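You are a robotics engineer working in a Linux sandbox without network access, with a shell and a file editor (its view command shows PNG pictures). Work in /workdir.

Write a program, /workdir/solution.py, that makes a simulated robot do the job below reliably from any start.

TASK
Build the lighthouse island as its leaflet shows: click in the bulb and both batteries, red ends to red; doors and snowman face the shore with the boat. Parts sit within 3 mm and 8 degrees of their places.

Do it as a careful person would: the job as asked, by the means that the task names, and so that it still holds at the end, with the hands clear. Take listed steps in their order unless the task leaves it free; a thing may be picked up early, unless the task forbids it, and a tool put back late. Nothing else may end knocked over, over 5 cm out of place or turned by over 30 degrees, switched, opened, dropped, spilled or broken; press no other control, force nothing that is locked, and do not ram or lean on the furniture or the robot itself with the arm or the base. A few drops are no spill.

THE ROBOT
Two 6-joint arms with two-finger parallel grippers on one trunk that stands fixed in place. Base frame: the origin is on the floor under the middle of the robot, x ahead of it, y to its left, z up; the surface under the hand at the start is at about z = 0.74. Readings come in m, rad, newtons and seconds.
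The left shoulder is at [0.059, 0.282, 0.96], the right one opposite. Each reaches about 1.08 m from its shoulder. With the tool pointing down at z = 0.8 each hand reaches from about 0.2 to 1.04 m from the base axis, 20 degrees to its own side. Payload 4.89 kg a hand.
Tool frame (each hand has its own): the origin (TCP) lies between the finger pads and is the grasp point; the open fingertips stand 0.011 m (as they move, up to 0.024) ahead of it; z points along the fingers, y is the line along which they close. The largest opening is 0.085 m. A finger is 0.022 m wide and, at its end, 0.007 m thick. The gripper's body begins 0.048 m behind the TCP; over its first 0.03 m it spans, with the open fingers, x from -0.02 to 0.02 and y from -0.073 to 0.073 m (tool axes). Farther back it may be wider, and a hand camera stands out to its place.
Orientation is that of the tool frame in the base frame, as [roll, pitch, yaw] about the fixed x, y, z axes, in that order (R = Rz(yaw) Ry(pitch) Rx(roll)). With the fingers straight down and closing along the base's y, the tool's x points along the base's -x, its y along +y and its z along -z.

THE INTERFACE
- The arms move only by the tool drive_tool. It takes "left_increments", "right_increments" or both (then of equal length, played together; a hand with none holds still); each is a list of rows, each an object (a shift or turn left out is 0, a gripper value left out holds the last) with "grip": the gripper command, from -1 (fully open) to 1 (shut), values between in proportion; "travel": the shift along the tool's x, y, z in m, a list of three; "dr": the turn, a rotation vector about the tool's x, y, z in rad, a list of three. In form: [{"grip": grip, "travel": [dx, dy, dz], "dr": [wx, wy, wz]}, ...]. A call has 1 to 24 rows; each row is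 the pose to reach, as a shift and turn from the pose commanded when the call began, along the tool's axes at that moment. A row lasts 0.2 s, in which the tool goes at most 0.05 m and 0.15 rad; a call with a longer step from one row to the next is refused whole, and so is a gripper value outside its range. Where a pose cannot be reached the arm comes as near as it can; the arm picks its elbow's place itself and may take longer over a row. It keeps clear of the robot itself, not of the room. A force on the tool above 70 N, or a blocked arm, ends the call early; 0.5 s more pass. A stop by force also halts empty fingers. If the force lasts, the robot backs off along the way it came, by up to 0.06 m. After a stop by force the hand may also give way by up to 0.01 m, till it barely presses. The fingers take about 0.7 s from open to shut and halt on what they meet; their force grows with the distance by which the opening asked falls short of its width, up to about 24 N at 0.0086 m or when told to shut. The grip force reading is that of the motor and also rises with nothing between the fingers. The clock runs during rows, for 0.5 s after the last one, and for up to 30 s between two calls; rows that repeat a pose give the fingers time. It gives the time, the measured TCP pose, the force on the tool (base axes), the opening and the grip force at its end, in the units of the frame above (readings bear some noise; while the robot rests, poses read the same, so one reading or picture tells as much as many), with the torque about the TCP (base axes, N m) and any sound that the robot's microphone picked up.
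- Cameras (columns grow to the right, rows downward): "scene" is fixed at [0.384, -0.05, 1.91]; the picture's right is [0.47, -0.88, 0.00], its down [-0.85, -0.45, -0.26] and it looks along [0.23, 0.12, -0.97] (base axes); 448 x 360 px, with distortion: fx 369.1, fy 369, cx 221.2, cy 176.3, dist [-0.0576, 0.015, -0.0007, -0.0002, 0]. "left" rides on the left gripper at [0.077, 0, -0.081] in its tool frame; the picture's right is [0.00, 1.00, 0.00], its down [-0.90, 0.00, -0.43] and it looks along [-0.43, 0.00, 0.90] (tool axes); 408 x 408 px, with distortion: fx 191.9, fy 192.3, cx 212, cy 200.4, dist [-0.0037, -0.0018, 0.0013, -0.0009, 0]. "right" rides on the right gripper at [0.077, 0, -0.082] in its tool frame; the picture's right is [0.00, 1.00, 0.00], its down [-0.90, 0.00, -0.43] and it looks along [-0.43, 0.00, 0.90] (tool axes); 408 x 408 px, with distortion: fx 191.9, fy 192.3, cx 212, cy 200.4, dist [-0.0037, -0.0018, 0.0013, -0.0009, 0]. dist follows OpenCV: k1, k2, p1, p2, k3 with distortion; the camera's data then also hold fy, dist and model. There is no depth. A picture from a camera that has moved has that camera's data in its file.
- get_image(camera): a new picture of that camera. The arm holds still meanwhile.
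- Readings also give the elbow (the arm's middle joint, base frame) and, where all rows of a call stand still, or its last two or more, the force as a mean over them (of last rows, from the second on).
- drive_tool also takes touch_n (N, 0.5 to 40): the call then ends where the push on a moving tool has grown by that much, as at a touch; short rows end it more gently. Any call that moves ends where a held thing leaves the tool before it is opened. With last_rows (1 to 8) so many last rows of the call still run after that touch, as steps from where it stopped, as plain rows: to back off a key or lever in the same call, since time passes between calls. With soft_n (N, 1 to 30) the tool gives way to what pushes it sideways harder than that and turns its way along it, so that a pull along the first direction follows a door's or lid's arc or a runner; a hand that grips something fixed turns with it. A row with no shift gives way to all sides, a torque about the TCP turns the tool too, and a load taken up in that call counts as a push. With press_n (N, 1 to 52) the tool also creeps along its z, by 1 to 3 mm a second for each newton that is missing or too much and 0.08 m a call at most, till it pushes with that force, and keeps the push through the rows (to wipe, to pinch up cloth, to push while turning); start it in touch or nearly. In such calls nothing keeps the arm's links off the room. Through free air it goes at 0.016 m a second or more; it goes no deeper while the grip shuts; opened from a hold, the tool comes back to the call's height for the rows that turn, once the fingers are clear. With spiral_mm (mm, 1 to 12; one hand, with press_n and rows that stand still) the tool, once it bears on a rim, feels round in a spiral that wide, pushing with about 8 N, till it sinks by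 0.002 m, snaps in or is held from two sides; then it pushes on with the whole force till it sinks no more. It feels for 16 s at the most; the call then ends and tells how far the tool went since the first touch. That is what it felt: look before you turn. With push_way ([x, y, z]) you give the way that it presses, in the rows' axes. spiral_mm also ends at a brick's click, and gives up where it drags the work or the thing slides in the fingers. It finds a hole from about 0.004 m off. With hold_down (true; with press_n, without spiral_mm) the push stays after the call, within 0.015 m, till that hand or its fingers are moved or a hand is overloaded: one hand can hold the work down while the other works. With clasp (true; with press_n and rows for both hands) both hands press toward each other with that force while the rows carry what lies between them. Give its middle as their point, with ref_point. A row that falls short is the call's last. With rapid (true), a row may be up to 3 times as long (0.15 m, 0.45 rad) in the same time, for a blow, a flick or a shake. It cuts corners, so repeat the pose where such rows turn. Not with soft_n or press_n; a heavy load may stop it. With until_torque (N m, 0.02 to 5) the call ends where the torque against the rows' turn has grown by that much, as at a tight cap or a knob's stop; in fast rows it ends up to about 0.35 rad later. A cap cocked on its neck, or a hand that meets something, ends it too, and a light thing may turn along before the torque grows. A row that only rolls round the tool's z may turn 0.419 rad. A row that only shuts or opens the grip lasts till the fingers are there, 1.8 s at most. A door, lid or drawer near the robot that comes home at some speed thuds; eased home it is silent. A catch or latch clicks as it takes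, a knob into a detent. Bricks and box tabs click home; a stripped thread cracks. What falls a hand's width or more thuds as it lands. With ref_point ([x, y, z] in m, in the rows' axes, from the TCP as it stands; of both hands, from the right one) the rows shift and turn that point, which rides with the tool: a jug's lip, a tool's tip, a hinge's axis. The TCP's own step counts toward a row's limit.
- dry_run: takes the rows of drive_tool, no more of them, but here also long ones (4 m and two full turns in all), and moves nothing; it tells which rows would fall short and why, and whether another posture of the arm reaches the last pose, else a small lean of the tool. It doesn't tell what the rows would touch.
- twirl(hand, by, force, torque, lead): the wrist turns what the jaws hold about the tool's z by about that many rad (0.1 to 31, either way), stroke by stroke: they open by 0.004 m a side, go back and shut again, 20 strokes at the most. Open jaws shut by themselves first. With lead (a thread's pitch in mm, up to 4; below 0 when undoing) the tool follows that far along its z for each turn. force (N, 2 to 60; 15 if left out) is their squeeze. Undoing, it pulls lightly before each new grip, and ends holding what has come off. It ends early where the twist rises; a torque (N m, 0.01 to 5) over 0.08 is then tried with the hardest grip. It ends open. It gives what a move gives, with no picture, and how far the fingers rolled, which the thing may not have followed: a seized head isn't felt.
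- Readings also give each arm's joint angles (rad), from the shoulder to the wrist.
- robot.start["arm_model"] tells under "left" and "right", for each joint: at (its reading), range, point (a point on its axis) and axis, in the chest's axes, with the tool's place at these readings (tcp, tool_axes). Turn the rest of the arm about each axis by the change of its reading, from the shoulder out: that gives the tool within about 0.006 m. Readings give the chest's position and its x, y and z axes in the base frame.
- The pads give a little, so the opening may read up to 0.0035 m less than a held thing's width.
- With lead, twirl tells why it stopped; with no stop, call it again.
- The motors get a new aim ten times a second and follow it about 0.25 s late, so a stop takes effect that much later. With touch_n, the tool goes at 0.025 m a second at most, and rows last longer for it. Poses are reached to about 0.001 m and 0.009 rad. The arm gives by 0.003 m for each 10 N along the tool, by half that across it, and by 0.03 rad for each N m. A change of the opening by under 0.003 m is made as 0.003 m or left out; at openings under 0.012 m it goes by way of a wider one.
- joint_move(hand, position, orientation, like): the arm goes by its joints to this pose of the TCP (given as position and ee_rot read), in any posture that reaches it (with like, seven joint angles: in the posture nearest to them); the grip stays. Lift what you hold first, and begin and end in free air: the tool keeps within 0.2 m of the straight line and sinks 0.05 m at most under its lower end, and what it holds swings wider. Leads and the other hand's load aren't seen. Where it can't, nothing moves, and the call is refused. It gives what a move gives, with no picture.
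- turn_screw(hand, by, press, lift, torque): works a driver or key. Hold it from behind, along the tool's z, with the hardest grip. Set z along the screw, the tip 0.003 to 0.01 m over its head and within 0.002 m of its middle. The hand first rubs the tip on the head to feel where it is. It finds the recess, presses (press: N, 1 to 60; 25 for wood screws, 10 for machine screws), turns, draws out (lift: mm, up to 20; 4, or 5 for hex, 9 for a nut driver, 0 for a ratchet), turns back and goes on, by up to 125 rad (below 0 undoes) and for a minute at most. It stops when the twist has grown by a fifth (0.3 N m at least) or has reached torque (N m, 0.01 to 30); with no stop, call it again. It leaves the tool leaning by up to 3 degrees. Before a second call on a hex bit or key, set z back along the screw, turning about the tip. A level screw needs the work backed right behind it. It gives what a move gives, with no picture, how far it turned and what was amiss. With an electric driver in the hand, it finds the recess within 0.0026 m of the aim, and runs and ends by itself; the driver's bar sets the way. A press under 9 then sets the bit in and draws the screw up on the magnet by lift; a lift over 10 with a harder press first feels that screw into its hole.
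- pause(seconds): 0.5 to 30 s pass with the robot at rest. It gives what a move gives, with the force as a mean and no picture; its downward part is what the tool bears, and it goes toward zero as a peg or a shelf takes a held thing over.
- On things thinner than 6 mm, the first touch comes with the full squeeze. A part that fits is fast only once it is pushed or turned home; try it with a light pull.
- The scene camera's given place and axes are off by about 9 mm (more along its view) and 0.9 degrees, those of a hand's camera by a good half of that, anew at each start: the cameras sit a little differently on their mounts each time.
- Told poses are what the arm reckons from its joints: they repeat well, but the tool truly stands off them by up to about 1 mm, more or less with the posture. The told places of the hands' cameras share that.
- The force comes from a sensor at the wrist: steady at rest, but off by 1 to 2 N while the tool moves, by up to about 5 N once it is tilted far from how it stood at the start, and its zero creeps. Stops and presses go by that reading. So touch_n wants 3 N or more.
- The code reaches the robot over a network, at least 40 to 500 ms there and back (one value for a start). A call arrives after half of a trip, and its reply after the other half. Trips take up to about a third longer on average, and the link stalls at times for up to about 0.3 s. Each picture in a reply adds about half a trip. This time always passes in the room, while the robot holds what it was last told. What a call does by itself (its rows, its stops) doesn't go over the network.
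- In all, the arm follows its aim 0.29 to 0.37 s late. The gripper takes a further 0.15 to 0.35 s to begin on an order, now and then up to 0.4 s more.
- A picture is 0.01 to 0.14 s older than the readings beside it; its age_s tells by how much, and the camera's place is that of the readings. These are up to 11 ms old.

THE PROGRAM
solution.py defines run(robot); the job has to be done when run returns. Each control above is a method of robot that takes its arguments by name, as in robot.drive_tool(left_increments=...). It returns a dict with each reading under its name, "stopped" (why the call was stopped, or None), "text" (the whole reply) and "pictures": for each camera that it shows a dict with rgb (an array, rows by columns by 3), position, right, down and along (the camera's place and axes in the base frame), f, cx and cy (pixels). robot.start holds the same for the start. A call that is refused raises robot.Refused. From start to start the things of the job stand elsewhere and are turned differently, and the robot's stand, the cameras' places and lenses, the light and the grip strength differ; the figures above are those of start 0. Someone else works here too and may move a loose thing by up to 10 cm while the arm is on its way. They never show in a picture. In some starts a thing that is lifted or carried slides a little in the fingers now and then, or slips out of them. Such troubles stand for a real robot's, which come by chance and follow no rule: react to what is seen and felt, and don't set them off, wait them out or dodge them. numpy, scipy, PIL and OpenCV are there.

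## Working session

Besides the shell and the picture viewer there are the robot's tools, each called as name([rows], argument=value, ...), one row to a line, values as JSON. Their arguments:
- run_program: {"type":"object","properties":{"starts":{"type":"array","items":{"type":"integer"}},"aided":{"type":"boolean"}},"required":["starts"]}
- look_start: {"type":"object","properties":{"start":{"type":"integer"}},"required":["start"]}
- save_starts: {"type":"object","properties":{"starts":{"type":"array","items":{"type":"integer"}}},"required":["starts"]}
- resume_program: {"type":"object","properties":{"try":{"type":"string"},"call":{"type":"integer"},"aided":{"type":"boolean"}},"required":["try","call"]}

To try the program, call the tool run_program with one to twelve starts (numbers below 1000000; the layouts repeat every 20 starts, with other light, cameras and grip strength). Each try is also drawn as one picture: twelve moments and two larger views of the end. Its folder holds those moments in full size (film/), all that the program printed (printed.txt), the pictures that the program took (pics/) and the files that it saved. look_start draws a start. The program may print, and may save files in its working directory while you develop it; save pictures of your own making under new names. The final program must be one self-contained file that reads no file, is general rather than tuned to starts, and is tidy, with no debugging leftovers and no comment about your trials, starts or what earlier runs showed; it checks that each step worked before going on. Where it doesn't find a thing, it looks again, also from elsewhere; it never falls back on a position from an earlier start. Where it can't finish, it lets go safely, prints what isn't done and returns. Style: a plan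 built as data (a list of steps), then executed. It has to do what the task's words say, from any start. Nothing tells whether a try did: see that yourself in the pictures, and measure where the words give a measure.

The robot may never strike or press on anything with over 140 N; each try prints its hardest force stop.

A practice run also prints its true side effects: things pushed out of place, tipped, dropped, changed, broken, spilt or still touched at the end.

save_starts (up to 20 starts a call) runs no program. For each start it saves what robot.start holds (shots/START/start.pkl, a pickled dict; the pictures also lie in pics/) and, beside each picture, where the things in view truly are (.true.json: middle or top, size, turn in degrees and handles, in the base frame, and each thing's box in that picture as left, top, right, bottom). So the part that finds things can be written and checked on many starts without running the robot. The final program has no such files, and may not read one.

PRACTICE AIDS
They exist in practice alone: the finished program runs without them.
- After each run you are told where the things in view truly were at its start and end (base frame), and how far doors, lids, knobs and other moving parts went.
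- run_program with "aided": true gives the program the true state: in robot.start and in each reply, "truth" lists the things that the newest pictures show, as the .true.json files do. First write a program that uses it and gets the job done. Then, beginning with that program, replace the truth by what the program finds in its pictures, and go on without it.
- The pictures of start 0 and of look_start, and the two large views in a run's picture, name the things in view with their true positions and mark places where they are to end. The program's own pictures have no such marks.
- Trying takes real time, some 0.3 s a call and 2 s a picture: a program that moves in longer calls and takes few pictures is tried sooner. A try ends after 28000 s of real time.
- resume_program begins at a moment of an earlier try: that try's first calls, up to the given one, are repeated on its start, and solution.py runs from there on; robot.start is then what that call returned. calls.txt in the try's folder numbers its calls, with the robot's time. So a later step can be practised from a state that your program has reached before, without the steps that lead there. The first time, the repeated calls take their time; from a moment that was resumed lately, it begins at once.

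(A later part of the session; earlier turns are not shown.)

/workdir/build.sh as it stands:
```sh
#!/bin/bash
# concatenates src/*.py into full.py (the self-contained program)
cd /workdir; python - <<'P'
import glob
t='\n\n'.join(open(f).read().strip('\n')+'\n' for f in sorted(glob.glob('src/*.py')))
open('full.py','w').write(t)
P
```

```bash
cd /workdir && sed -n 1,330p src/g_job.py
```

```text
# ---------------------------------------------------------------- the plan

# Where a part that lands on a rim is tried next, in mm along and across the camera's line of sight.
ALONG_FIRST = ((0, 0), (-1.3, 0), (1.3, 0), (0, 1.2), (0, -1.2), (-2.6, 0), (2.6, 0),
               (1.5, 1.6), (-1.5, -1.6), (1.5, -1.6), (-1.5, 1.6), (3.9, 0), (-3.9, 0))
ACROSS_FIRST = ((0, 0), (0, 1.2), (0, -1.2), (1.3, 0), (-1.3, 0), (0, 2.3), (0, -2.3),
                (1.5, 1.6), (-1.5, -1.6), (1.5, -1.6), (-1.5, 1.6), (2.6, 0), (-2.6, 0))


@dataclass(frozen=True, eq=False)
class Step:
    """A part, its place on the island, and the step it stands on.

    One that clicks in first rests `proud` above its place. From `drop` above that, a part glides home by itself."""
    name: str
    kind: Kind
    at: tuple
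    on: str = None
    proud: float = 0
    drop: float = 3.2 * MM
    nudges: tuple = ALONG_FIRST
    gently: bool = False

    @property
    def seat(self):
        return frame(np.array(self.at) * MM)

    @property
    def turns(self):
        count = 1 if self.kind.front else self.kind.symmetry or 24
        return np.arange(count) * 2 * np.pi / count


# The island's x runs toward the palms and its -y toward the shore with the boat.
# A part in its seat has its door or face to -y, and its red end or bow to +x.
PLAN = [
    Step("back battery", BATTERY, (21.4, 42.5, 36.8), proud=5.5 * MM, gently=True),
    Step("front battery", BATTERY, (21.4, 13.5, 36.8), proud=5.5 * MM, gently=True),
    Step("cottage", COTTAGE, (22, 28, 24)),
    Step("roof", ROOF, (22, 28, 55), on="cottage"),
    Step("widest ring", WIDEST, (-85, 18, 24)),
    Step("wide ring", WIDE, (-85, 18, 50), on="widest ring"),
    Step("medium ring", MEDIUM, (-85, 18, 76), on="wide ring"),
    Step("narrow ring", NARROW, (-85, 18, 102), on="medium ring"),
    Step("narrowest ring", NARROWEST, (-85, 18, 128), on="narrow ring"),
    Step("gallery", GALLERY, (-85, 18, 154), on="narrowest ring"),
    Step("bulb", BULB, (-85, 18, 166), on="gallery", proud=2 * MM, drop=2.4 * MM),
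    Step("pane", PANE, (-85, 18, 166), on="gallery"),
    Step("dome", DOME, (-85, 18, 195), on="pane"),
    Step("back palm trunk", TRUNK, (106, 36, 24)),
    Step("front palm trunk", TRUNK, (100, -38, 24)),
    Step("back palm crown", CROWN, (106, 36, 88), on="back palm trunk"),
    Step("front palm crown", CROWN, (100, -38, 88), on="front palm trunk"),
    Step("snowman", SNOWMAN, (-80, -46, 24)),
    Step("boat", BOAT, (0.7, -46, 24), drop=2 * MM, nudges=ACROSS_FIRST, gently=True),
]
STEPS = {step.name: step for step in PLAN}

# Places from which the table is first looked over, three pictures at a time: x, y and the tool's lean.
OVERVIEWS = [((0.52, 0.08, 0), (0.7, 0.16, 15), (0.7, -0.04, 15)),
             ((0.44, -0.08, 0), (0.62, -0.16, 15), (0.62, 0.28, 15))]

# Lines of sight past the fingers and their load, in the tool frame, the best first: ahead, and for a level hand aside.
AHEAD = np.array([far * unit((slant, 0, 1)) for far in (0.14, 0.165, 0.19, 0.23, 0.28) for slant in (-0.22, -0.4, 0)])
ASIDE = np.array([far * unit((slant, aside * side, 1)) for far in (0.165, 0.19, 0.23)
                  for slant, aside in ((-0.85, 0.6), (-0.65, 0.45), (-0.4, 0.2)) for side in (1, -1)])


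# ---------------------------------------------------------------- looking

class Lookout:
    """Keeps the bench true to what the hands' cameras see."""

    def __init__(self, robot):
        self.hands = [Hand(robot, name) for name in ("left", "right")]
        self.active = self.hands[0]
        self.bench = Bench()

    def park(self, hand):
        place = tool_pose((0.36, 0.52 * hand.side, TABLE + 0.29), 0)
        if gap(hand.tool, place) > 0.02:
            hand.travel(place, self.bench.relief())

    def use(self, hand):
        """Only one hand is over the work at a time."""
        for other in self.hands:
            if other is not hand:
                self.park(other)
        self.active = hand
        return hand

    def look_at(self, target, distance, hands=None, **choices):
        """A picture of the target from the handiest hand that can take one, or None."""
        relief = self.bench.relief()
        nearest = sorted(self.hands, key=lambda h: -h.side * target[1] - 0.15 * (h is self.active))
        for hand in hands or nearest:
            pose = hand.vantage(target, distance, relief, **choices)
            if pose is not None:
                self.use(hand).travel(pose, relief, OPEN)
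                return hand.look()
        return None

    def look_down(self, places):
        """Pictures from high over the places."""
        views = []
        for x, y, lean in places:
            self.active.travel(tool_pose((x, y, TABLE + 0.31), 0, lean * DEG), self.bench.relief())
            views.append(self.active.look())
        return views

    def survey(self):
        """Finds the leaflet, the island and the parts, and how each camera sits."""
        bench, views = self.bench, []
        for places in OVERVIEWS:
            self.use(self.hands[0])
            views += self.look_down(places)
            score, bench.leaflet = find_leaflet(views[-2:])
            places = [view.on_level([pixel], TABLE)[0] for view in views[-3:]
                      for pixel in seeds(view, "sand", 6)[:2]]
            trace("leaflet score", score)  # dev
            if score > 0.6 and places:
                bench.island = find_island(views[-3:], places, np.arange(12) * 30 * DEG)
                if self.calibrate(self.hands[0]):
                    break
        else:
            raise Missing("the island and its leaflet are not to be seen")
        self.sweep(half_table(1), self.hands[:1])
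        if not self.calibrate(self.use(self.hands[1])):
            raise Missing("the right camera does not find the island")
        self.sweep(half_table(-1), self.hands[1:])
        bench.widen()
        for thing in bench.loose:
            thing.trusted = thing.score > 0.45

    def calibrate(self, hand):
        """Measures the camera's mount on the island; tells whether all pictures then agree."""
        bench = self.bench
        for _ in range(3):
            middle = apply(bench.island, (0, 0, SAND - TABLE))
            views = [self.look_at(middle, distance, [hand], leans=(lean, lean - 10, lean + 10),
                                  yaws=(yaw + np.array([0, 15, -15, 30, -30])) * DEG)
                     for yaw, lean, distance in ((0, -20, 0.26), (90, 0, 0.22), (0, 25, 0.22), (-90, -5, 0.2))]
            views = [view for view in views if view]
            if len(views) > 1:
                mount, island = calibrate(views, bench.island)
                scores = [firm_support(view, ISLAND.mesh, island) for view in views]
                trace("mount", hand.name, untwist(mount) / MM, np.array(scores))  # dev
                if min(scores) > 0.42:
                    hand.mount, bench.island = mount, island
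                    return True
            self.recover_island()
        return False

    def follow_island(self, views, covers=()):
        """Follows the island in close pictures, or looks for it anew; tells whether it has stayed about in place."""
        bench = self.bench
        covers = [*covers, *bench.buildings()]
        starts = [bench.island @ frame(2.5 * MM * way) for way in (0 * UP, *np.eye(3)[:2], *-np.eye(3)[:2])]
        island = max((refine(ISLAND.mesh, start, views, (0.003, 0.003, 0, 0, 0, 0.02), covers) for start in starts),
                     key=lambda pose: support(views[0], ISLAND.mesh, pose, covers))
        score = firm_support(views[0], ISLAND.mesh, island, covers)
        trace("island", (island - bench.island)[:2, 3] / MM, (yaw_of(island) - yaw_of(bench.island)) / DEG, score)  # dev
        if score < 0.4:
            return self.recover_island() < 4 * MM
        bench.island = island
        return True

    def recover_island(self):
        """Looks for the island round its last place; tells how far it has moved."""
        bench, before = self.bench, self.bench.island
        x, y = min(before[0, 3], 0.72) - 0.04, before[1, 3]
        views = self.look_down([(x, y - 0.05, 0), (x, y + 0.05, 0)])
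        found = []
        for turn in (0, 30, -30, 60, -60, 180):
            island = find_island(views, [before[:3, 3]], yaw_of(before) + (turn + np.array([-10, 10])) * DEG)
            covers = [(step.kind.mesh, island @ pose) for step, pose in bench.built.items()]
            island = refine(ISLAND.mesh, island, views, (0.01, 0.01, 0, 0, 0, 0.05), covers, (7, 5, 4, 3, 2, 1.5))
            found.append((np.mean([firm_support(view, ISLAND.mesh, island, covers) for view in views]), island))
            if found[-1][0] > 0.55:
                break
        score, island = max(found, key=lambda f: f[0])
        trace("island anew", score, (island - before)[:2, 3] / MM, wrap(yaw_of(island) - yaw_of(before)) / DEG)  # dev
        if score > 0.3:
            bench.island = island
        return gap(bench.island, before) + 0.1 * abs(wrap(yaw_of(bench.island) - yaw_of(before)))

    def sweep(self, places, hands=None, fallen=False, stray=None, heading=0):
        """Looks at the places one by one."""
        for x, y, *_ in places:
            for back in (0, 0.04, 0.08, 0.12, 0.16):
                view = self.look_at(np.array([x - back, y, TABLE]), 0.28, hands,
                                    yaws=(heading + np.array([0, 15, -15])) * DEG)
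                if view:
                    self.bench.notice(view, fallen, stray)
                    break

    def places(self):
        """Places from which pictures cover the whole work area, the handiest first."""
        near, side = self.active.tool[:2, 3], self.active.side
        return sorted([self.bench.island[:2, 3], *half_table(1), *half_table(-1), *NEAR_RIM],
                      key=lambda place: np.linalg.norm(place - near) + (place[1] * side < -0.1))

    def study(self, sighting):
        """Looks at a doubtful sighting from three sides, and notes what really lies there."""
        bench, middle = self.bench, apply(sighting.pose, sighting.kind.mesh.middle)
        views = [self.look_at(middle, 0.17, leans=(15, 25, 5, -8), yaws=(heading + np.arange(-45, 46, 15)) * DEG)
                 for heading in np.array([-120, 0, 120]) + 60 * (len(bench.mistaken) % 2)]
        views = [view for view in views if view]
        thing = identify(views, sighting, bench.bodies(sighting)) if views else sighting
        trace("study", thing.kind.name, len(views), thing.kind.rests.index(thing.rest), thing.spot[:3, 3], angle_between(thing.spot[:3, 2], UP) / DEG, thing.score)  # dev
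        self.studied(sighting, views, thing)  # dev
        bench.loose = [other for other in bench.loose if other is not sighting]
        bench.hints = [other for other in bench.hints if not other.overlaps(sighting)]
        if thing.score > bench.LIKELY:
            bench.add([replace(thing, trusted=True)])
        else:
            bench.mistaken.append(sighting)

    def studied(self, *a): pass  # dev
    def find(self, step):
        """The step's part. While one of its kind is lacking, it is looked for from three sides, and on its seat."""
        kind, bench = step.kind, self.bench
        places = self.places()
        searches = sorted(product(range(len(places)), (0, 90, -90)), key=lambda search: search[0] + 5 * bool(search[1]))
        seat = [Thing(kind, kind.upright, bench.island @ step.seat @ inverse(kind.upright.pose), 0)]
        while True:
            thing, lacking = bench.nearest(kind), kind in bench.lacking(0)
            hint = bench.hint(kind, 0.1 + 0.008 * len(searches))
            if thing and not thing.trusted and thing.score < bench.PLAIN:
                self.study(thing)
            elif lacking and hint:
                self.study(hint)
            elif lacking and searches:
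                k, heading = searches.pop(0)
                self.sweep([places[k]], fallen=True, heading=heading)
            elif lacking and seat:
                self.study(seat.pop())
            elif thing:
                bench.hints = []
                return thing
            else:
                raise Missing(f"no {kind.name} is to be seen")

    def refind(self, view, thing):
        """The thing as a close picture shows it; trouble if it is no longer there or lies another way."""
        kind, rest, starts = thing.kind, thing.rest, [thing]
        if not len(kind.mesh.hoops) and not thing.askew:
            spot = settle([view], kind, rest, thing.spot, 0.012, 15 * DEG * bool(rest.turns))[1]
            starts.append(replace(thing, spot=spot))
        again = max((sharpen([view], start, self.bench.bodies(thing), (6, 4, 3, 2, 1.5, 1.5)) for start in starts),
                    key=lambda t: t.score)
        trace("refind", kind.name, again.score, (again.spot - thing.spot)[:2, 3] / MM, wrap(yaw_of(again.spot) - yaw_of(thing.spot)) / DEG)  # dev
        self.bench.forget(thing)
        if again.score < max(0.25, 0.55 * thing.score):
            raise Trouble(f"the {kind.name} is not as it was seen", thing.spot[:3, 3])
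        again.faced &= gap(again.spot, thing.spot) < 5 * MM
        again.trusted = True
        self.bench.add([again])
        return again

    def face(self, thing):
        """The thing with its door or face found, if that shows from a side that a camera can get to."""
        kind, found = thing.kind, None
        sides, unseen = list(DEGREES[::15]), kind.alike.astype(float)
        while sides:
            gains = np.maximum(np.cos(DEGREES - np.array(sides)[:, None]) - 0.81, 0) @ unseen
            if not gains.any():
                break
            headings = yaw_of(thing.spot) + np.array(sides) + 90 * DEG
            k = np.argmax(np.where(gains, 0.15 * gains - abs(wrap(headings - yaw_of(self.active.tool))) / 4, -9))
            side = sides.pop(k)
            view = self.look_at(thing.spot[:3, 3] + 0.02 * UP, 0.14, leans=(30, 20, 40, 12),
                                yaws=headings[k] + np.array([0, -10, 10]) * DEG)
            if view is None:
                continue
            thing = self.refind(view, thing)
            turn, clarity, in_view = find_front(view, kind, thing.pose, self.bench.bodies(thing))
            unseen[in_view] = 0
            found = turn if clarity > kind.front.sure else found
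            if clarity > 0.5 and not kind.symmetry and abs(wrap(turn - side)) > 25 * DEG:
                unseen[round(turn / DEG)] = 500
            elif clarity > kind.front.sure:
                break
        if found is not None:
            thing.spot, thing.faced = thing.spot @ frame(yaw=found), True
        return thing

    def find_built(self, step, views, covers=()):
        """The pose of a built part in the pictures, and how well it shows."""
        mesh, due = step.kind.mesh, self.bench.island @ self.bench.built[step]
        covers = [*covers, *self.bench.buildings(step)]
        ranges = np.array((0.004, 0.004, 0.002 * (len(views) > 1), 0, 0, 0.05 * bool(step.kind.symmetry)))
        poses = [refine(mesh, pose, views, ranges / 2, covers)
                 for pose in (due, *locate(views[0], mesh, due, due, ranges, covers))]
        scores = [np.mean([support(view, mesh, pose, covers) for view in views]) for pose in poses]
        return poses[np.argmax(scores)], max(scores)

    def find_seat(self, step, views, covers):
        """Where the part goes: on its place, within the play of the part under it. None if the island has moved."""
        bench = self.bench
        if step.on is None:
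            return bench.island @ step.seat if self.follow_island(views, covers) else None
        seat, under = bench.island @ step.seat, STEPS[step.on]
        pose, score = self.find_built(under, views, covers)
        trace("under", (inverse(bench.island) @ pose - under.seat)[:3, 3] / MM, score)  # dev
        if score < 0.3:
            if self.recover_island() > 2 * MM:
                return None
            bench.doubted.add(under)
            raise Trouble(f"the {under.name} is not where it was", seat[:3, 3])
        off = (seat - pose)[:3, 3] * (1, 1, 0)
        place = pose[:3, 3] + unit(off) * min(np.linalg.norm(off), 0.6 * MM * (not step.proud))
        return frame(place + (step.at[2] - under.at[2]) * MM * UP, yaw=yaw_of(pose if under.kind.symmetry else seat))


# ---------------------------------------------------------------- handling

class Builder(Lookout):
    def pick(self, route):
        """Takes the part as a picture from over it shows it, and measures how it sits in the fingers."""
        hand, grip, thing, kind = self.use(route.hand), route.grip, route.thing, route.thing.kind
        opening = min(grip.width * MM + route.slack, OPEN)
        grasp = levelled(thing.spot @ route.grasp)
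        height = apply(thing.pose, kind.mesh.points)[:, 2].max() - apply(grasp, (0, 0, tip_length(opening)))[2]
        hand.tried.append(grasp)
        hand.travel(shifted(grasp, (height + 0.022) * UP), self.bench.relief(), opening)
        faced, thing = thing.faced, self.refind(hand.look(), thing)
        if faced and not thing.faced:
            raise Trouble(f"the {kind.name} has been moved")
        grasp = levelled(thing.spot @ route.grasp)
```

```bash
cd /workdir && sed -n 331,650p src/g_job.py
```

```text
        hand.drive(hand.line(shifted(grasp, (height + 0.012) * UP), grasp), touch_n=7)
        self.bench.forget(thing)
        if gap(hand.tool, grasp) > (0.002 if hand.stopped and not thing.askew else 0.004):
            hand.withdraw()
            raise Trouble(f"the fingers met something beside the {kind.name}", grasp[:3, 3])
        hand.set_opening(0)
        trace("gripped", kind.name, hand.opening / MM, (hand.tool - grasp)[:3, 3] / MM, hand.force)  # dev
        if not -grip.give < hand.opening / MM - grip.width < 4:
            hand.set_opening(max(opening, hand.opening + 4 * MM))
            hand.arrive(hand.line(shifted(grasp, (height + 0.03) * UP)))
            raise Trouble(f"the fingers missed the {kind.name}", grasp[:3, 3])
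        view = hand.look()
        spot = grasp @ inverse(route.grasp)
        along = frame(spot[:3, 3], yaw=yaw_of(view.tool))
        pose = shifted(spot @ thing.rest.pose, along[:3, 1] * ((view.tool - along)[:3, 3] @ along[:3, 1]))
        before = pose  # dev
        spread = (0.002, 0.0005, 0.002 * thing.askew, 0, 0.05 * thing.askew, 0.02 * bool(thing.rest.turns))
        pose = refine(kind.mesh, pose, [view], spread, pivot=along)
        trace("held", untwist(inverse(along) @ pose @ inverse(before) @ along)[[0, 1, 5]] / (MM, MM, DEG), support(view, kind.mesh, pose))  # dev
        hand.load = Load(thing, hand.opening, inverse(view.tool) @ pose, view.traced(kind.mesh, pose))

    def follow_load(self, hand, view):
        """Follows a load that has slid in the fingers; tells whether it has not turned in them."""
        load = hand.load
        mesh, due = load.thing.kind.mesh, view.tool @ load.pose
        steady = max(view.agreement(load.outline), support(view, mesh, due))
        trace("load", steady)  # dev
        if steady > 0.55:
            return True
        pivot = frame(apply(view.tool, (0, 0, 0.012)), yaw=yaw_of(view.tool))
        sunk = [pose for pose in locate(view, mesh, due, pivot, (0.0005, 0, 0.012, 0, 0, 0)) if pose[2, 3] < due[2, 3]]
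        turned = [pose for pose in locate(view, mesh, due, pivot, (0.006, 0, 0.012, 0, 0.5, 0))
                  if np.linalg.norm(untwist(inverse(due) @ pose)[3:]) > 5 * DEG]
        gains = [support(view, mesh, pose) - steady - doubt
                 for poses, doubt in ((sunk, 0.18), (turned, 0.36)) for pose in poses]
        if max(gains, default=0) <= 0:
            return steady > 0.18 and abs(hand.opening - load.width) < 2 * MM
        best = int(np.argmax(gains))
        pose = (sunk + turned)[best]
        trace("  SLID", gains[best], untwist(inverse(pivot) @ pose @ inverse(due) @ pivot)[[0, 2, 4]] / (MM, MM, DEG))  # dev
        load.pose, load.outline = inverse(view.tool) @ pose, view.traced(mesh, pose)
        return best < len(sunk)

    def carry(self, hand, goal):
        """Brings the load to where the camera sees both it and its goal. A level hand looks from two places."""
        relief, tool, views = self.bench.relief(), goal @ inverse(hand.load.pose), []
        sights = ASIDE if is_level(tool) else AHEAD
        stands = np.array([shifted(tool, goal[:3, 3] - target) for target in apply(tool, LENS[:3, 3] + sights)])
        costs = hand.costs(stands, relief, hand.cloud()) + np.linspace(0, 10, len(stands))
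        while np.isfinite(costs.min()) and len(views) < 1 + is_level(tool):
            best = costs.argmin()
            hand.travel(stands[best], relief)
            views.insert(0, hand.look())
            angles = angle_between(sights, sights[best])
            costs += np.where(angles > 5 * DEG, -8 * angles, np.inf)
        return views

    def put_down(self, hand, *goals):
        """Sets the load down on bare table, in the goal pose if it can and else the way it lay, and looks at it."""
        load, relief = hand.load, self.bench.relief()
        kind, rest = load.thing.kind, load.thing.rest

        def tool_for(pose):
            tool = pose @ inverse(load.pose)
            return shifted(tool, max(0, TABLE + MM - apply(tool, hand.cloud())[:, 2].min()) * UP)

        def poses():
            yield from goals
            for spot in self.bench.free_spots(hand.tool[:3, 3])[:8]:
                turned = [spot @ frame(yaw=yaw) @ rest.pose for yaw in DEGREES[::30]]
                tools = np.array([tool_for(each) for each in turned])
                costs = hand.costs(tools, relief, hand.cloud()) + 0.3 * hand.turning(tools)
                if np.isfinite(costs.min()):
                    yield turned[costs.argmin()]

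        for count, pose in enumerate(poses()):
            views, place = self.carry(hand, pose), apply(pose, kind.mesh.middle)
            if views and (count > 3 or is_bare(views[0], place, [(kind.mesh, views[0].tool @ load.pose)])):
                steady = self.follow_load(hand, views[0])
                hand.approach(shifted(tool_for(pose), (0.02 if steady else 0.045) * UP), relief)
                hand.lower(shifted(tool_for(pose), -0.007 * UP), gently=True)
                trace("put down", kind.name, place[:2], (hand.tool - tool_for(pose))[2, 3] / MM, lean_of(hand.tool) / DEG, hand.force)  # dev
                hand.look()  # dev
                hand.let_go(SLACK)
                hand.withdraw()
                spot = pose @ inverse(rest.pose)
                if spot[2, 2] > 0.9999:
                    self.bench.add([Thing(kind, rest, spot, 0.4)])
                self.sweep([place], fallen=True)
                return
            self.bench.shunned.append(frame(place))
        raise Trouble(f"there is no room to put the {kind.name} down")

    def restage(self, thing, suits):
        """Moves the thing to a free spot, turned so that it suits; tells whether it could."""
        relief = self.bench.relief(thing)
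        for spot in self.bench.free_spots(thing.spot[:3, 3])[:8]:
            turned = [replace(thing, spot=spot @ frame(yaw=yaw)) for yaw in DEGREES[::30]]
            found = list(routes(self.hands, thing, thing.rest.grips, [t.pose for t in turned if suits(t)], relief))
            if found:
                route = min(found, key=lambda r: r.cost)
                trace("restage", thing.kind.name, route.hand.name, route.cost, spot[:2, 3])  # dev
                self.pick(route)
                self.put_down(route.hand, route.goal)
                return True
        return False

    def take_aim(self, step, route, turn):
        """Brings the load before its seat, and finds that in a picture of both."""
        hand, load, bench = route.hand, route.hand.load, self.bench
        for _ in range(3):
            views = self.carry(hand, bench.island @ step.seat @ turn)
            if not views:
                raise Trouble(f"the place for the {step.name} cannot be seen")
            if not self.follow_load(hand, views[0]):
                raise Trouble(f"the {step.name} has turned in the fingers")
            seat = self.find_seat(step, views, [(step.kind.mesh, view.tool @ load.pose) for view in views])
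            if seat is not None:
                return seat @ turn
            tool = shifted(bench.island @ step.seat @ turn @ inverse(load.pose), step.proud * UP)
            if np.isinf(hand.costs(tool[None], bench.relief(), jaw_cloud(route.grip, RELEASE))[0]):
                break
        raise Trouble("the island has been moved")

    def set_in(self, step, route):
        """Lowers the load into its seat. From a rim it is tried again close by; from anything higher, aimed anew."""
        hand, load, bench, seat = route.hand, route.hand.load, self.bench, None
        turn = frame(yaw=yaw_of(route.goal) - yaw_of(bench.island))
        for _ in range(4):
            before, seat = seat, self.take_aim(step, route, turn)
            hand.clicked = False
            if before is None or gap(before, seat) > 1.5 * MM:
                nudges = iter(np.array(step.nudges) * MM)
            for k, nudge in enumerate(islice(nudges, 5)):
                goal = shifted(seat, frame(yaw=yaw_of(hand.tool))[:3, :2] @ nudge) @ inverse(load.pose)
                if k:
                    raised = shifted(hand.aim, 0.008 * UP)
                    hand.arrive(hand.line(raised, shifted(goal, (raised - goal)[2, 3] * UP)))
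                else:
                    hand.approach(shifted(goal, 0.022 * UP), bench.relief())
                hand.lower(shifted(goal, (step.proud - 2.5 * MM) * UP), step.gently)
                stop = hand.stopped  # dev
                view = hand.look()
                if not is_level(goal) and not self.follow_load(hand, view):
                    raise Trouble(f"the {step.name} has turned in the fingers")
                height = (view.tool @ load.pose - seat)[2, 3] - step.proud
                trace("set", step.name, k, height / MM, (view.tool - goal)[:2, 3] / MM, hand.force, bool(stop), hand.clicked, lean_of(goal) / DEG, nudge / MM)  # dev
                if height < step.drop:
                    hand.let_go(RELEASE + MM)
                    bench.built[step] = inverse(bench.island) @ seat
                    bench.doubted.add(step)
                    bench.unclicked = step if step.proud else None
                    return
                if height > 12 * MM:
                    break
        raise Trouble(f"the {step.name} does not go in")

    def press(self, step):
        """Presses the part with shut fingers till it has clicked."""
        hand, relief = self.active, self.bench.relief()
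        seat = self.bench.island @ self.bench.built[step]
        tips = np.array([*seat[:2, 3], apply(seat, step.kind.mesh.points)[:, 2].max() + tip_length(0)])
        tools = np.array([tool_pose(tips, yaw_of(seat) + yaw * DEG) for yaw in (0, 90, 180, 270)])
        costs = hand.costs(frame(0.008 * UP) @ tools, relief, hand.cloud(0)) + 0.3 * hand.turning(tools)
        tool = tools[costs.argmin()]
        hand.travel(shifted(tool, 0.04 * UP), relief)
        hand.look()  # dev
        hand.set_opening(0)
        hand.arrive(hand.line(shifted(tool, 0.012 * UP)))
        hand.lower(shifted(tool, -0.002 * UP), gently=True)
        trace("touch", (hand.tool - tool)[:3, 3] / MM, hand.force, hand.clicked)  # dev
        for force in (12, 20, 28):
            hand.drive([hand.aim] * 5, press_n=force)
            trace("press", (hand.tool - tool)[:3, 3] / MM, hand.force, hand.clicked)  # dev
            height = (hand.tool - tool)[2, 3]
            if hand.clicked or height < -4 * MM:
                break
        hand.aim = hand.tool
        hand.arrive(hand.line(shifted(tool, 0.035 * UP)))
        self.bench.unclicked = None
        if not hand.clicked:
            self.bench.loosen(step, shifted(seat, max(height, 0) * UP))
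            raise Trouble(f"the {step.name} does not click in")

    def fit(self, step):
        """One go at a step: it sets the part in, or else stands it up or moves things so that the next go can."""
        thing, bench = self.find(step), self.bench
        trace("thing", step.kind.rests.index(thing.rest), thing.spot[:3, 3], thing.score)  # dev
        unfaced = step.kind.front and not thing.faced and not thing.rest.onward
        if unfaced and not thing.askew:
            thing = self.face(thing)
            unfaced = not thing.faced
        relief, seat = bench.relief(thing), shifted(bench.island @ step.seat, step.proud * UP)
        goals = [seat @ frame(yaw=turn) for turn in step.turns if not unfaced]

        def ways(lying):
            if lying.rest.onward:
                return rightings(self.hands, lying, spots, relief)
            return [] if lying.askew else list(routes(self.hands, lying, lying.rest.finals, goals, relief))

        spots = bench.free_spots(thing.spot[:3, 3])[:3] if thing.rest.onward else []
        route = min(ways(thing), key=lambda r: r.cost + 0.5 * (r.hand is not self.active), default=None)
        if route:
            trace("route", route.hand.name, route.cost, yaw_of(route.thing.spot @ route.grasp) / DEG, lean_of(route.grasp) / DEG, angle_between(route.goal[:3, 2], UP) / DEG, route.slack / MM)  # dev
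            self.pick(route)
            if thing.rest.onward:
                self.put_down(route.hand, route.goal)
            else:
                self.set_in(step, route)
        elif not self.restage(thing, lambda lying: unfaced or ways(lying)):
            near = sorted((other for other in bench.loose if other is not thing), key=lambda t: gap(t.spot, thing.spot))
            if not any(gap(other.spot, thing.spot) < 0.1 and self.restage(other, bool) for other in near[:3]):
                bench.forget(thing)
                raise Trouble(f"the {step.kind.name} cannot be got at", thing.spot[:3, 3])

    def check(self, step):
        """Looks at a built part, from more sides if in doubt. One that is seen out of place counts as loose again."""
        bench, kind, wrong = self.bench, step.kind, 0
        for aside in (0, 70, -70):
            due = bench.island @ bench.built[step]
            heading = yaw_of(due) + (90 + aside / 4) * DEG if kind.front else yaw_of(self.active.tool) + aside * DEG
            view = self.look_at(apply(due, kind.mesh.middle), 0.16, leans=(20, 30, 10, 0),
                                yaws=heading + np.array([0, 15, -15, 30, -30]) * DEG)
            if view is None or (step.on is None and not self.follow_island([view])):
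                continue
            pose, score = self.find_built(step, [view])
            if not step.proud:
                pose, score = find_tipped(view, kind.mesh, pose, score, bench.buildings(step))
            miss = untwist(inverse(bench.island @ bench.built[step]) @ pose)
            trace("check", step.name, miss[[0, 1, 3, 4, 5]] / (MM, MM, DEG, DEG, DEG), score)  # dev
            if score < 0.4:
                continue
            right = np.linalg.norm(miss[:2]) < (2.7 if kind.symmetry else 4) * MM and abs(miss[3:]).max() < 4.5 * DEG
            if kind.front:
                turn, clarity, in_view = find_front(view, kind, pose, bench.buildings(step))
                if not in_view[0] and clarity < kind.front.sure:
                    continue
                right &= clarity > 0.35 and abs(turn) < 5 * DEG
            if right:
                bench.built[step] = inverse(bench.island) @ pose
                return
            wrong += 1
            if wrong > 1 and not step.proud:
                bench.loosen(step, pose)
                raise Trouble(f"the {step.name} is out of place")
        trace("CHECK FAILED")  # dev
        if self.recover_island() > 4 * MM:
            raise Trouble("the island has been moved")
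        for place in self.places():
            self.sweep([place], fallen=True, stray=kind)
            strays = sum(thing.kind is kind and thing.score > bench.SURE for thing in bench.loose)
            if strays > sum(other.kind is kind for other in PLAN if other not in bench.built):
                del bench.built[step]
                raise Trouble(f"the {step.name} has not stayed in its place", bench.island[:3, 3])

    def work(self):
        """Takes the steps in order, each till it is done and checked, and then checks the whole once more.

        After trouble it looks at what has changed."""
        bench, goes, places, changed = self.bench, Counter(), [], False
        while (bench.undone() or changed) and max(goes.values(), default=0) < 16:
            if not bench.undone():
                bench.doubt()
                changed = False
            step = bench.undone()[0]
            goes[step] += 1
            self.mark(step)  # dev
            try:
                if self.active.load:
                    self.put_down(self.active)
                while places:
                    self.sweep([places.pop()], fallen=True)
                if step not in bench.built:
                    changed = True
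                    self.fit(step)
                elif step is bench.unclicked:
                    self.press(step)
                else:
                    self.check(step)
                    bench.doubted.remove(step)
            except Missing:
                raise
            except Trouble as trouble:
                print(f"{step.name}: {trouble}")
                trace("TROUBLE", trouble)  # dev
                if trouble.place is not None:
                    places.append(trouble.place)

    def mark(self, step): pass  # dev
    def leave(self):
        """Puts down what is still held and takes both hands away from the work."""
        for hand in sorted(self.hands, key=lambda h: h is not self.active):
            try:
                if hand.load:
                    self.put_down(hand)
                self.park(hand)
            except Trouble as trouble:
                print(trouble)


def run(robot):
    builder = Builder(robot)
    robot.builder = builder  # dev
    try:
        builder.survey()
        trace("loose", [(t.kind.name, round(float(t.score), 2)) for t in builder.bench.loose])  # dev
        builder.work()
    except Trouble as trouble:
        print(trouble)
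    builder.leave()
    left = [step.name for step in builder.bench.undone()]
    print("Not done: " + ", ".join(left) if left else "The lighthouse island is built.")
```

```bash
cd /workdir && ./build.sh && cp -r src src_v5 && cp dev_main.py solution.py && cat mode.txt && cat dr.sh && cat mkfinal.sh
```

```text
job 2 top tilt only=pane,snowman again=2
#!/bin/bash
# dr.sh run : one line for each step with events
for d in runs/$(printf %03d $1)_start${2:-*}; do echo "-- ${d##*_}"; tr -s ' ' < $d/trace.txt | awk '/^ \[pic/{p=$2;next} /^==/{n=$0; sub(/ [0-9]+$/,"",n); if(n!=st){ if(ev) print substr(st,4) ":" l; l="";ev=0; st=n} next} /^DROP/{x=$0; sub(/.*\[/,"[",x); l=l" DROP"x"#"p; ev=1} /^thing/{z=$(NF-1); sub(/\]/,"",z); l=l" |r"$2(z>0.75?"S":"")" "$NF} /^study/{l=l" ST("int($(NF-1))"d,"$NF")";ev=1} /^restage/{l=l" RESTAGE";ev=1} /^ SLID/{l=l" SLID"$2; ev=1} /^set /&&!/ 0 -?[0-3]\.?[0-9]* \[/{l=l" s"; ev=1} /^TROUBLE|FAILED|anew|Error|^PRINT no /{x=$0; sub(/TROUBLE the /,"",x); if(x!~/slipped/||l!~/DROP[^|]*$/) l=l" <"x" #"p">"; ev=1} END{if(ev) print substr(st,4) ":" l}' | cut -c1-${3:-260} | head -${4:-16}; done
#!/bin/bash
# writes final.py: the sources without the dev lines
cd /workdir; ./build.sh; grep -v '  # dev$' full.py > final.py; python -c "import final" && python -m pyflakes final.py 2>/dev/null; awk 'length>120{print FILENAME": "FNR": "length}' final.py
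```

run_program(starts=[80,81,86,87], aided=true)

```text
start 80: the program ran to its end; ended at 1514 s after 668 calls; force stops 0; side effects: none; picture: runs/030_start80/film.png
truly, at the start (base frame, m): island base middle [0.647, 0.071, 0.761], turned 45.0 degrees; widest tower ring middle [0.582, 0.404, 0.756], turned 0.0 degrees; wide tower ring middle [0.955, 0.421, 0.756], turned -16.0 degrees; medium tower ring middle [0.667, 0.463, 0.756], turned -157.0 degrees; narrow tower ring middle [0.507, 0.321, 0.756], turned -52.0 degrees; narrowest tower ring middle [0.85, 0.214, 0.756], turned 121.0 degrees; lighthouse gallery middle [0.763, 0.364, 0.75], turned 132.0 degrees; lantern pane middle [0.928, 0.318, 0.758], turned -45.0 degrees; lantern dome middle [0.843, 0.402, 0.757], turned 102.0 degrees; keeper cottage middle [0.64, -0.185, 0.759], turned 161.0 degrees; cottage roof middle [0.745, -0.168, 0.762], turned -97.0 degrees; palm trunk middle [0.919, -0.242, 0.776], turned 135.0 degrees; palm crown middle [0.659, -0.3, 0.754], turned -154.0 degrees; palm trunk middle [0.784, -0.371, 0.776], turned 171.0 degrees; palm crown middle [0.717, -0.404, 0.754], turned 94.0 degrees; little rowboat middle [0.867, -0.117, 0.753], turned 84.0 degrees
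truly, at the end (base frame, m): island base middle [0.702, 0.1, 0.761], turned 45.0 degrees; widest tower ring middle [0.629, 0.054, 0.78], turned 44.0 degrees; wide tower ring middle [0.629, 0.053, 0.806], turned -47.0 degrees; medium tower ring middle [0.629, 0.053, 0.832], turned 157.0 degrees; narrow tower ring middle [0.629, 0.054, 0.858], turned -83.0 degrees; narrowest tower ring middle [0.628, 0.054, 0.884], turned 136.0 degrees; lighthouse gallery middle [0.628, 0.054, 0.904], turned 102.0 degrees; lantern pane middle [0.627, 0.053, 0.924], turned -45.0 degrees; lantern dome middle [0.628, 0.054, 0.952], turned 72.0 degrees; keeper cottage middle [0.697, 0.136, 0.783], turned 45.0 degrees; cottage roof middle [0.697, 0.136, 0.817], turned -135.0 degrees; palm trunk middle [0.751, 0.201, 0.8], turned 165.0 degrees; palm crown middle [0.751, 0.2, 0.842], turned -110.0 degrees; palm trunk middle [0.8, 0.144, 0.801], turned -160.0 degrees; palm crown middle [0.799, 0.145, 0.842], turned 148.0 degrees; little rowboat middle [0.867, -0.117, 0.753], turned 84.0 degrees
Not done: snowman, boat
VERDICT back battery unseen; front battery unseen; snowman unseen; boat unseen

start 81: the program ran to its end; ended at 951 s after 474 calls; force stops 0; side effects: none; picture: runs/030_start81/film.png
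truly, at the start (base frame, m): island base middle [0.522, 0.067, 0.761], turned 0.0 degrees; widest tower ring middle [0.558, 0.236, 0.756], turned 66.0 degrees; wide tower ring middle [0.738, 0.128, 0.756], turned -121.0 degrees; medium tower ring middle [0.876, 0.251, 0.756], turned 36.0 degrees; narrow tower ring middle [0.698, 0.235, 0.756], turned 157.0 degrees; narrowest tower ring middle [0.788, 0.337, 0.756], turned -3.0 degrees; lighthouse gallery middle [0.532, 0.325, 0.75], turned 7.0 degrees; lantern pane middle [0.614, 0.334, 0.758], turned 180.0 degrees; lantern dome middle [0.777, 0.267, 0.757], turned -85.0 degrees; keeper cottage middle [0.524, -0.387, 0.759], turned 170.0 degrees; cottage roof middle [0.854, -0.376, 0.762], turned 97.0 degrees; palm trunk middle [0.626, -0.165, 0.776], turned 110.0 degrees; palm crown middle [0.457, -0.22, 0.754], turned 125.0 degrees; palm trunk middle [0.492, -0.12, 0.776], turned 96.0 degrees; palm crown middle [0.583, -0.233, 0.754], turned 92.0 degrees; little rowboat middle [0.766, -0.266, 0.753], turned -6.0 degrees
truly, at the end (base frame, m): island base middle [0.522, 0.067, 0.761], turned 0.0 degrees; widest tower ring middle [0.437, 0.084, 0.78], turned -2.0 degrees; wide tower ring middle [0.437, 0.085, 0.806], turned -136.0 degrees; medium tower ring middle [0.437, 0.084, 0.832], turned 21.0 degrees; narrow tower ring middle [0.436, 0.084, 0.858], turned 143.0 degrees; narrowest tower ring middle [0.437, 0.085, 0.884], turned -33.0 degrees; lighthouse gallery middle [0.436, 0.085, 0.904], turned -23.0 degrees; lantern dome middle [0.437, 0.084, 0.952], turned -115.0 degrees; keeper cottage middle [0.543, 0.095, 0.783], turned 0.0 degrees; cottage roof middle [0.544, 0.095, 0.817], turned -180.0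 degrees; palm trunk middle [0.622, 0.029, 0.801], turned 126.0 degrees; palm crown middle [0.627, 0.103, 0.842], turned 154.0 degrees; palm trunk middle [0.628, 0.103, 0.8], turned 126.0 degrees; palm crown middle [0.622, 0.03, 0.843], turned 103.0 degrees; little rowboat middle [0.523, 0.021, 0.777], turned 0.0 degrees; sand snowman middle [0.442, 0.02, 0.79], turned 1.0 degrees
The lighthouse island is built.
VERDICT back battery unseen; front battery unseen; bulb unseen; snowman unseen

start 86: the program ran to its end; ended at 1349 s after 676 calls; force stops 0; side effects: none; picture: runs/030_start86/film.png
truly, at the start (base frame, m): island base middle [0.67, -0.112, 0.761], turned -5.0 degrees; widest tower ring middle [0.659, 0.045, 0.756], turned -24.0 degrees; wide tower ring middle [0.823, 0.085, 0.756], turned -75.0 degrees; medium tower ring middle [1.004, 0.212, 0.756], turned 91.0 degrees; narrow tower ring middle [0.55, 0.071, 0.756], turned -113.0 degrees; narrowest tower ring middle [0.69, 0.209, 0.756], turned -149.0 degrees; lighthouse gallery middle [0.892, 0.272, 0.75], turned -121.0 degrees; lantern pane middle [0.492, 0.146, 0.758], turned 65.0 degrees; lantern dome middle [0.791, 0.236, 0.757], turned -70.0 degrees; keeper cottage middle [0.584, -0.29, 0.759], turned -103.0 degrees; cottage roof middle [0.809, -0.369, 0.762], turned 169.0 degrees; palm trunk middle [0.725, -0.36, 0.776], turned -87.0 degrees; palm crown middle [0.861, -0.509, 0.754], turned -151.0 degrees; palm trunk middle [0.826, -0.236, 0.776], turned -123.0 degrees; palm crown middle [0.997, -0.431, 0.754], turned -134.0 degrees; little rowboat middle [0.947, -0.34, 0.753], turned 147.0 degrees
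truly, at the end (base frame, m): island base middle [0.677, -0.111, 0.761], turned -4.0 degrees; widest tower ring middle [0.594, -0.087, 0.78], turned -3.0 degrees; wide tower ring middle [0.594, -0.087, 0.806], turned -94.0 degrees; medium tower ring middle [0.595, -0.088, 0.832], turned 72.0 degrees; narrow tower ring middle [0.594, -0.087, 0.858], turned -133.0 degrees; narrowest tower ring middle [0.594, -0.087, 0.884], turned -168.0 degrees; lighthouse gallery middle [0.595, -0.087, 0.904], turned -155.0 degrees; lantern pane middle [0.594, -0.086, 0.924], turned 73.0 degrees; lantern dome middle [0.594, -0.086, 0.952], turned -105.0 degrees; keeper cottage middle [0.701, -0.085, 0.783], turned -4.0 degrees; cottage roof middle [0.702, -0.085, 0.817], turned 176.0 degrees; palm trunk middle [0.774, -0.156, 0.801], turned -76.0 degrees; palm crown middle [0.785, -0.084, 0.842], turned -107.0 degrees; palm trunk middle [0.786, -0.083, 0.8], turned -112.0 degrees; palm crown middle [0.773, -0.157, 0.843], turned -107.0 degrees; little rowboat middle [0.675, -0.156, 0.777], turned -4.0 degrees
The lighthouse island is built.
VERDICT back battery unseen; front battery unseen; snowman unseen

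start 87: the program ran to its end; ended at 852 s after 465 calls; force stops 0; side effects: none; picture: runs/030_start87/film.png
truly, at the start (base frame, m): island base middle [0.47, 0.004, 0.761], turned 16.0 degrees; widest tower ring middle [0.572, 0.173, 0.756], turned 68.0 degrees; wide tower ring middle [0.398, 0.188, 0.756], turned -155.0 degrees; medium tower ring middle [0.834, 0.239, 0.756], turned -120.0 degrees; narrow tower ring middle [0.425, 0.318, 0.756], turned 140.0 degrees; narrowest tower ring middle [0.715, 0.201, 0.756], turned 25.0 degrees; lighthouse gallery middle [0.74, 0.336, 0.75], turned -121.0 degrees; lantern pane middle [0.606, 0.343, 0.758], turned -27.0 degrees; lantern dome middle [0.667, 0.036, 0.757], turned -20.0 degrees; keeper cottage middle [0.829, -0.42, 0.759], turned -177.0 degrees; cottage roof middle [0.626, -0.278, 0.762], turned -156.0 degrees; palm trunk middle [0.443, -0.298, 0.776], turned -154.0 degrees; palm crown middle [0.718, -0.403, 0.754], turned 157.0 degrees; palm trunk middle [0.617, -0.395, 0.776], turned -125.0 degrees; palm crown middle [0.449, -0.456, 0.754], turned 22.0 degrees; little rowboat middle [0.699, 0.121, 0.753], turned 88.0 degrees
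truly, at the end (base frame, m): island base middle [0.47, 0.004, 0.761], turned 16.0 degrees; widest tower ring middle [0.383, -0.003, 0.78], turned 16.0 degrees; wide tower ring middle [0.383, -0.002, 0.806], turned 175.0 degrees; medium tower ring middle [0.383, -0.003, 0.832], turned -119.0 degrees; narrow tower ring middle [0.383, -0.002, 0.858], turned 96.0 degrees; lighthouse gallery middle [0.384, -0.002, 0.904], turned -166.0 degrees; lantern pane middle [0.383, -0.002, 0.924], turned 79.0 degrees; lantern dome middle [0.383, -0.002, 0.952], turned -4.0 degrees; keeper cottage middle [0.484, 0.036, 0.783], turned 16.0 degrees; cottage roof middle [0.484, 0.036, 0.817], turned -165.0 degrees; palm trunk middle [0.561, 0.067, 0.8], turned -124.0 degrees; palm crown middle [0.575, -0.005, 0.843], turned 170.0 degrees; palm trunk middle [0.576, -0.005, 0.801], turned -80.0 degrees; palm crown middle [0.562, 0.068, 0.842], turned 67.0 degrees; little rowboat middle [0.484, -0.04, 0.777], turned 16.0 degrees; sand snowman middle [0.405, -0.062, 0.79], turned 17.0 degrees
The lighthouse island is built.
VERDICT front battery unseen
```

```bash
cd /workdir && ./dr.sh 30 "*" 700 12
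```

```text
-- start80
back battery: |r0 0.66 <island anew 0.78 [54.48 28.47] 0.11 #59>
roof: |r0 0.86 s s
pane: |r0 0.81 DROP[0.72 0.08 0.74]#269 ST(16d,0.75) |r0S 0.75 RESTAGE <pane is not as it was seen #286> ST(16d,0.76) |r0S 0.76 RESTAGE <pane is not as it was seen #301> ST(16d,0.76) |r0S 0.76 RESTAGE ST(0d,0.78) |r0 0.78 DROP[0.71 0.06 0.74]#339 ST(11d,0.76) |r0S 0.76 RESTAGE ST(0d,0.8) |r0 0.8
snowman: |r0 0.67 DROP[0.74 0.07 0.74]#485 ST(0d,0.24) ST(0d,0.15) ST(0d,0.17) ST(0d,0.13) ST(0d,0.19) ST(0d,0.19) ST(0d,0.19) ST(0d,0.16) ST(0d,0.07) ST(0d,0.09) ST(0d,0.16) ST(0d,0.08) ST(0d,0.04) ST(0d,0.09) ST(0d,0.08) ST(0d,0.24) <PRINT no snowman is to be seen #667>
-- start81
pane: |r0 0.79 DROP[0.56 0.02 0.74]#252 |r0S 0.77 DROP[0.63 0.06 0.74]#266 ST(4d,0.32) |r0S 0.78
snowman: |r0 0.68 DROP[0.55 0.03 0.74]#373 ST(0d,0.51) |r0S 0.51 DROP[0.53 0.02 0.74]#395 ST(19d,0.55) |r0S 0.55 RESTAGE ST(0d,0.63) |r0 0.63
-- start86
pane: |r0 0.73 DROP[ 0.66 -0.16 0.74]#247 ST(0d,0.72) |r0S 0.72 DROP[ 0.72 -0.15 0.74]#265 ST(0d,0.04) |r0S 0.78
snowman: |r0 0.62 DROP[ 0.72 -0.18 0.74]#370 ST(1d,0.44) |r1S 0.44 RESTAGE <fingers missed the snowman #407> ST(1d,0.44) |r1S 0.44 RESTAGE <fingers missed the snowman #438> ST(90d,0.61) |r0S 0.61 <snowman cannot be got at #466> ST(0d,0.12) ST(21d,0.29) ST(13d,0.49) |r1S 0.49 ST(0d,0.61) |r0 0.61 DROP[ 0.7 -0.17 0.74]#582 ST(0d,0.48) |r0S 0.48 <island anew 0.8 [6.48 2.26] 1.05 #612> s s s s
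boat: |r0 0.66 RESTAGE ST(0d,0.63) |r0 0.63
-- start87
pane: |r0 0.84 DROP[ 0.53 -0.03 0.74]#245 |r0S 0.71 DROP[ 0.48 -0. 0.74]#257 ST(0d,0.58) |r1S 0.58 ST(0d,0.76) |r0 0.76
snowman: |r0 0.53 DROP[ 0.63 -0.33 0.81]#384 ST(0d,0.5) |r1 0.5 ST(0d,0.57) |r0 0.57
```

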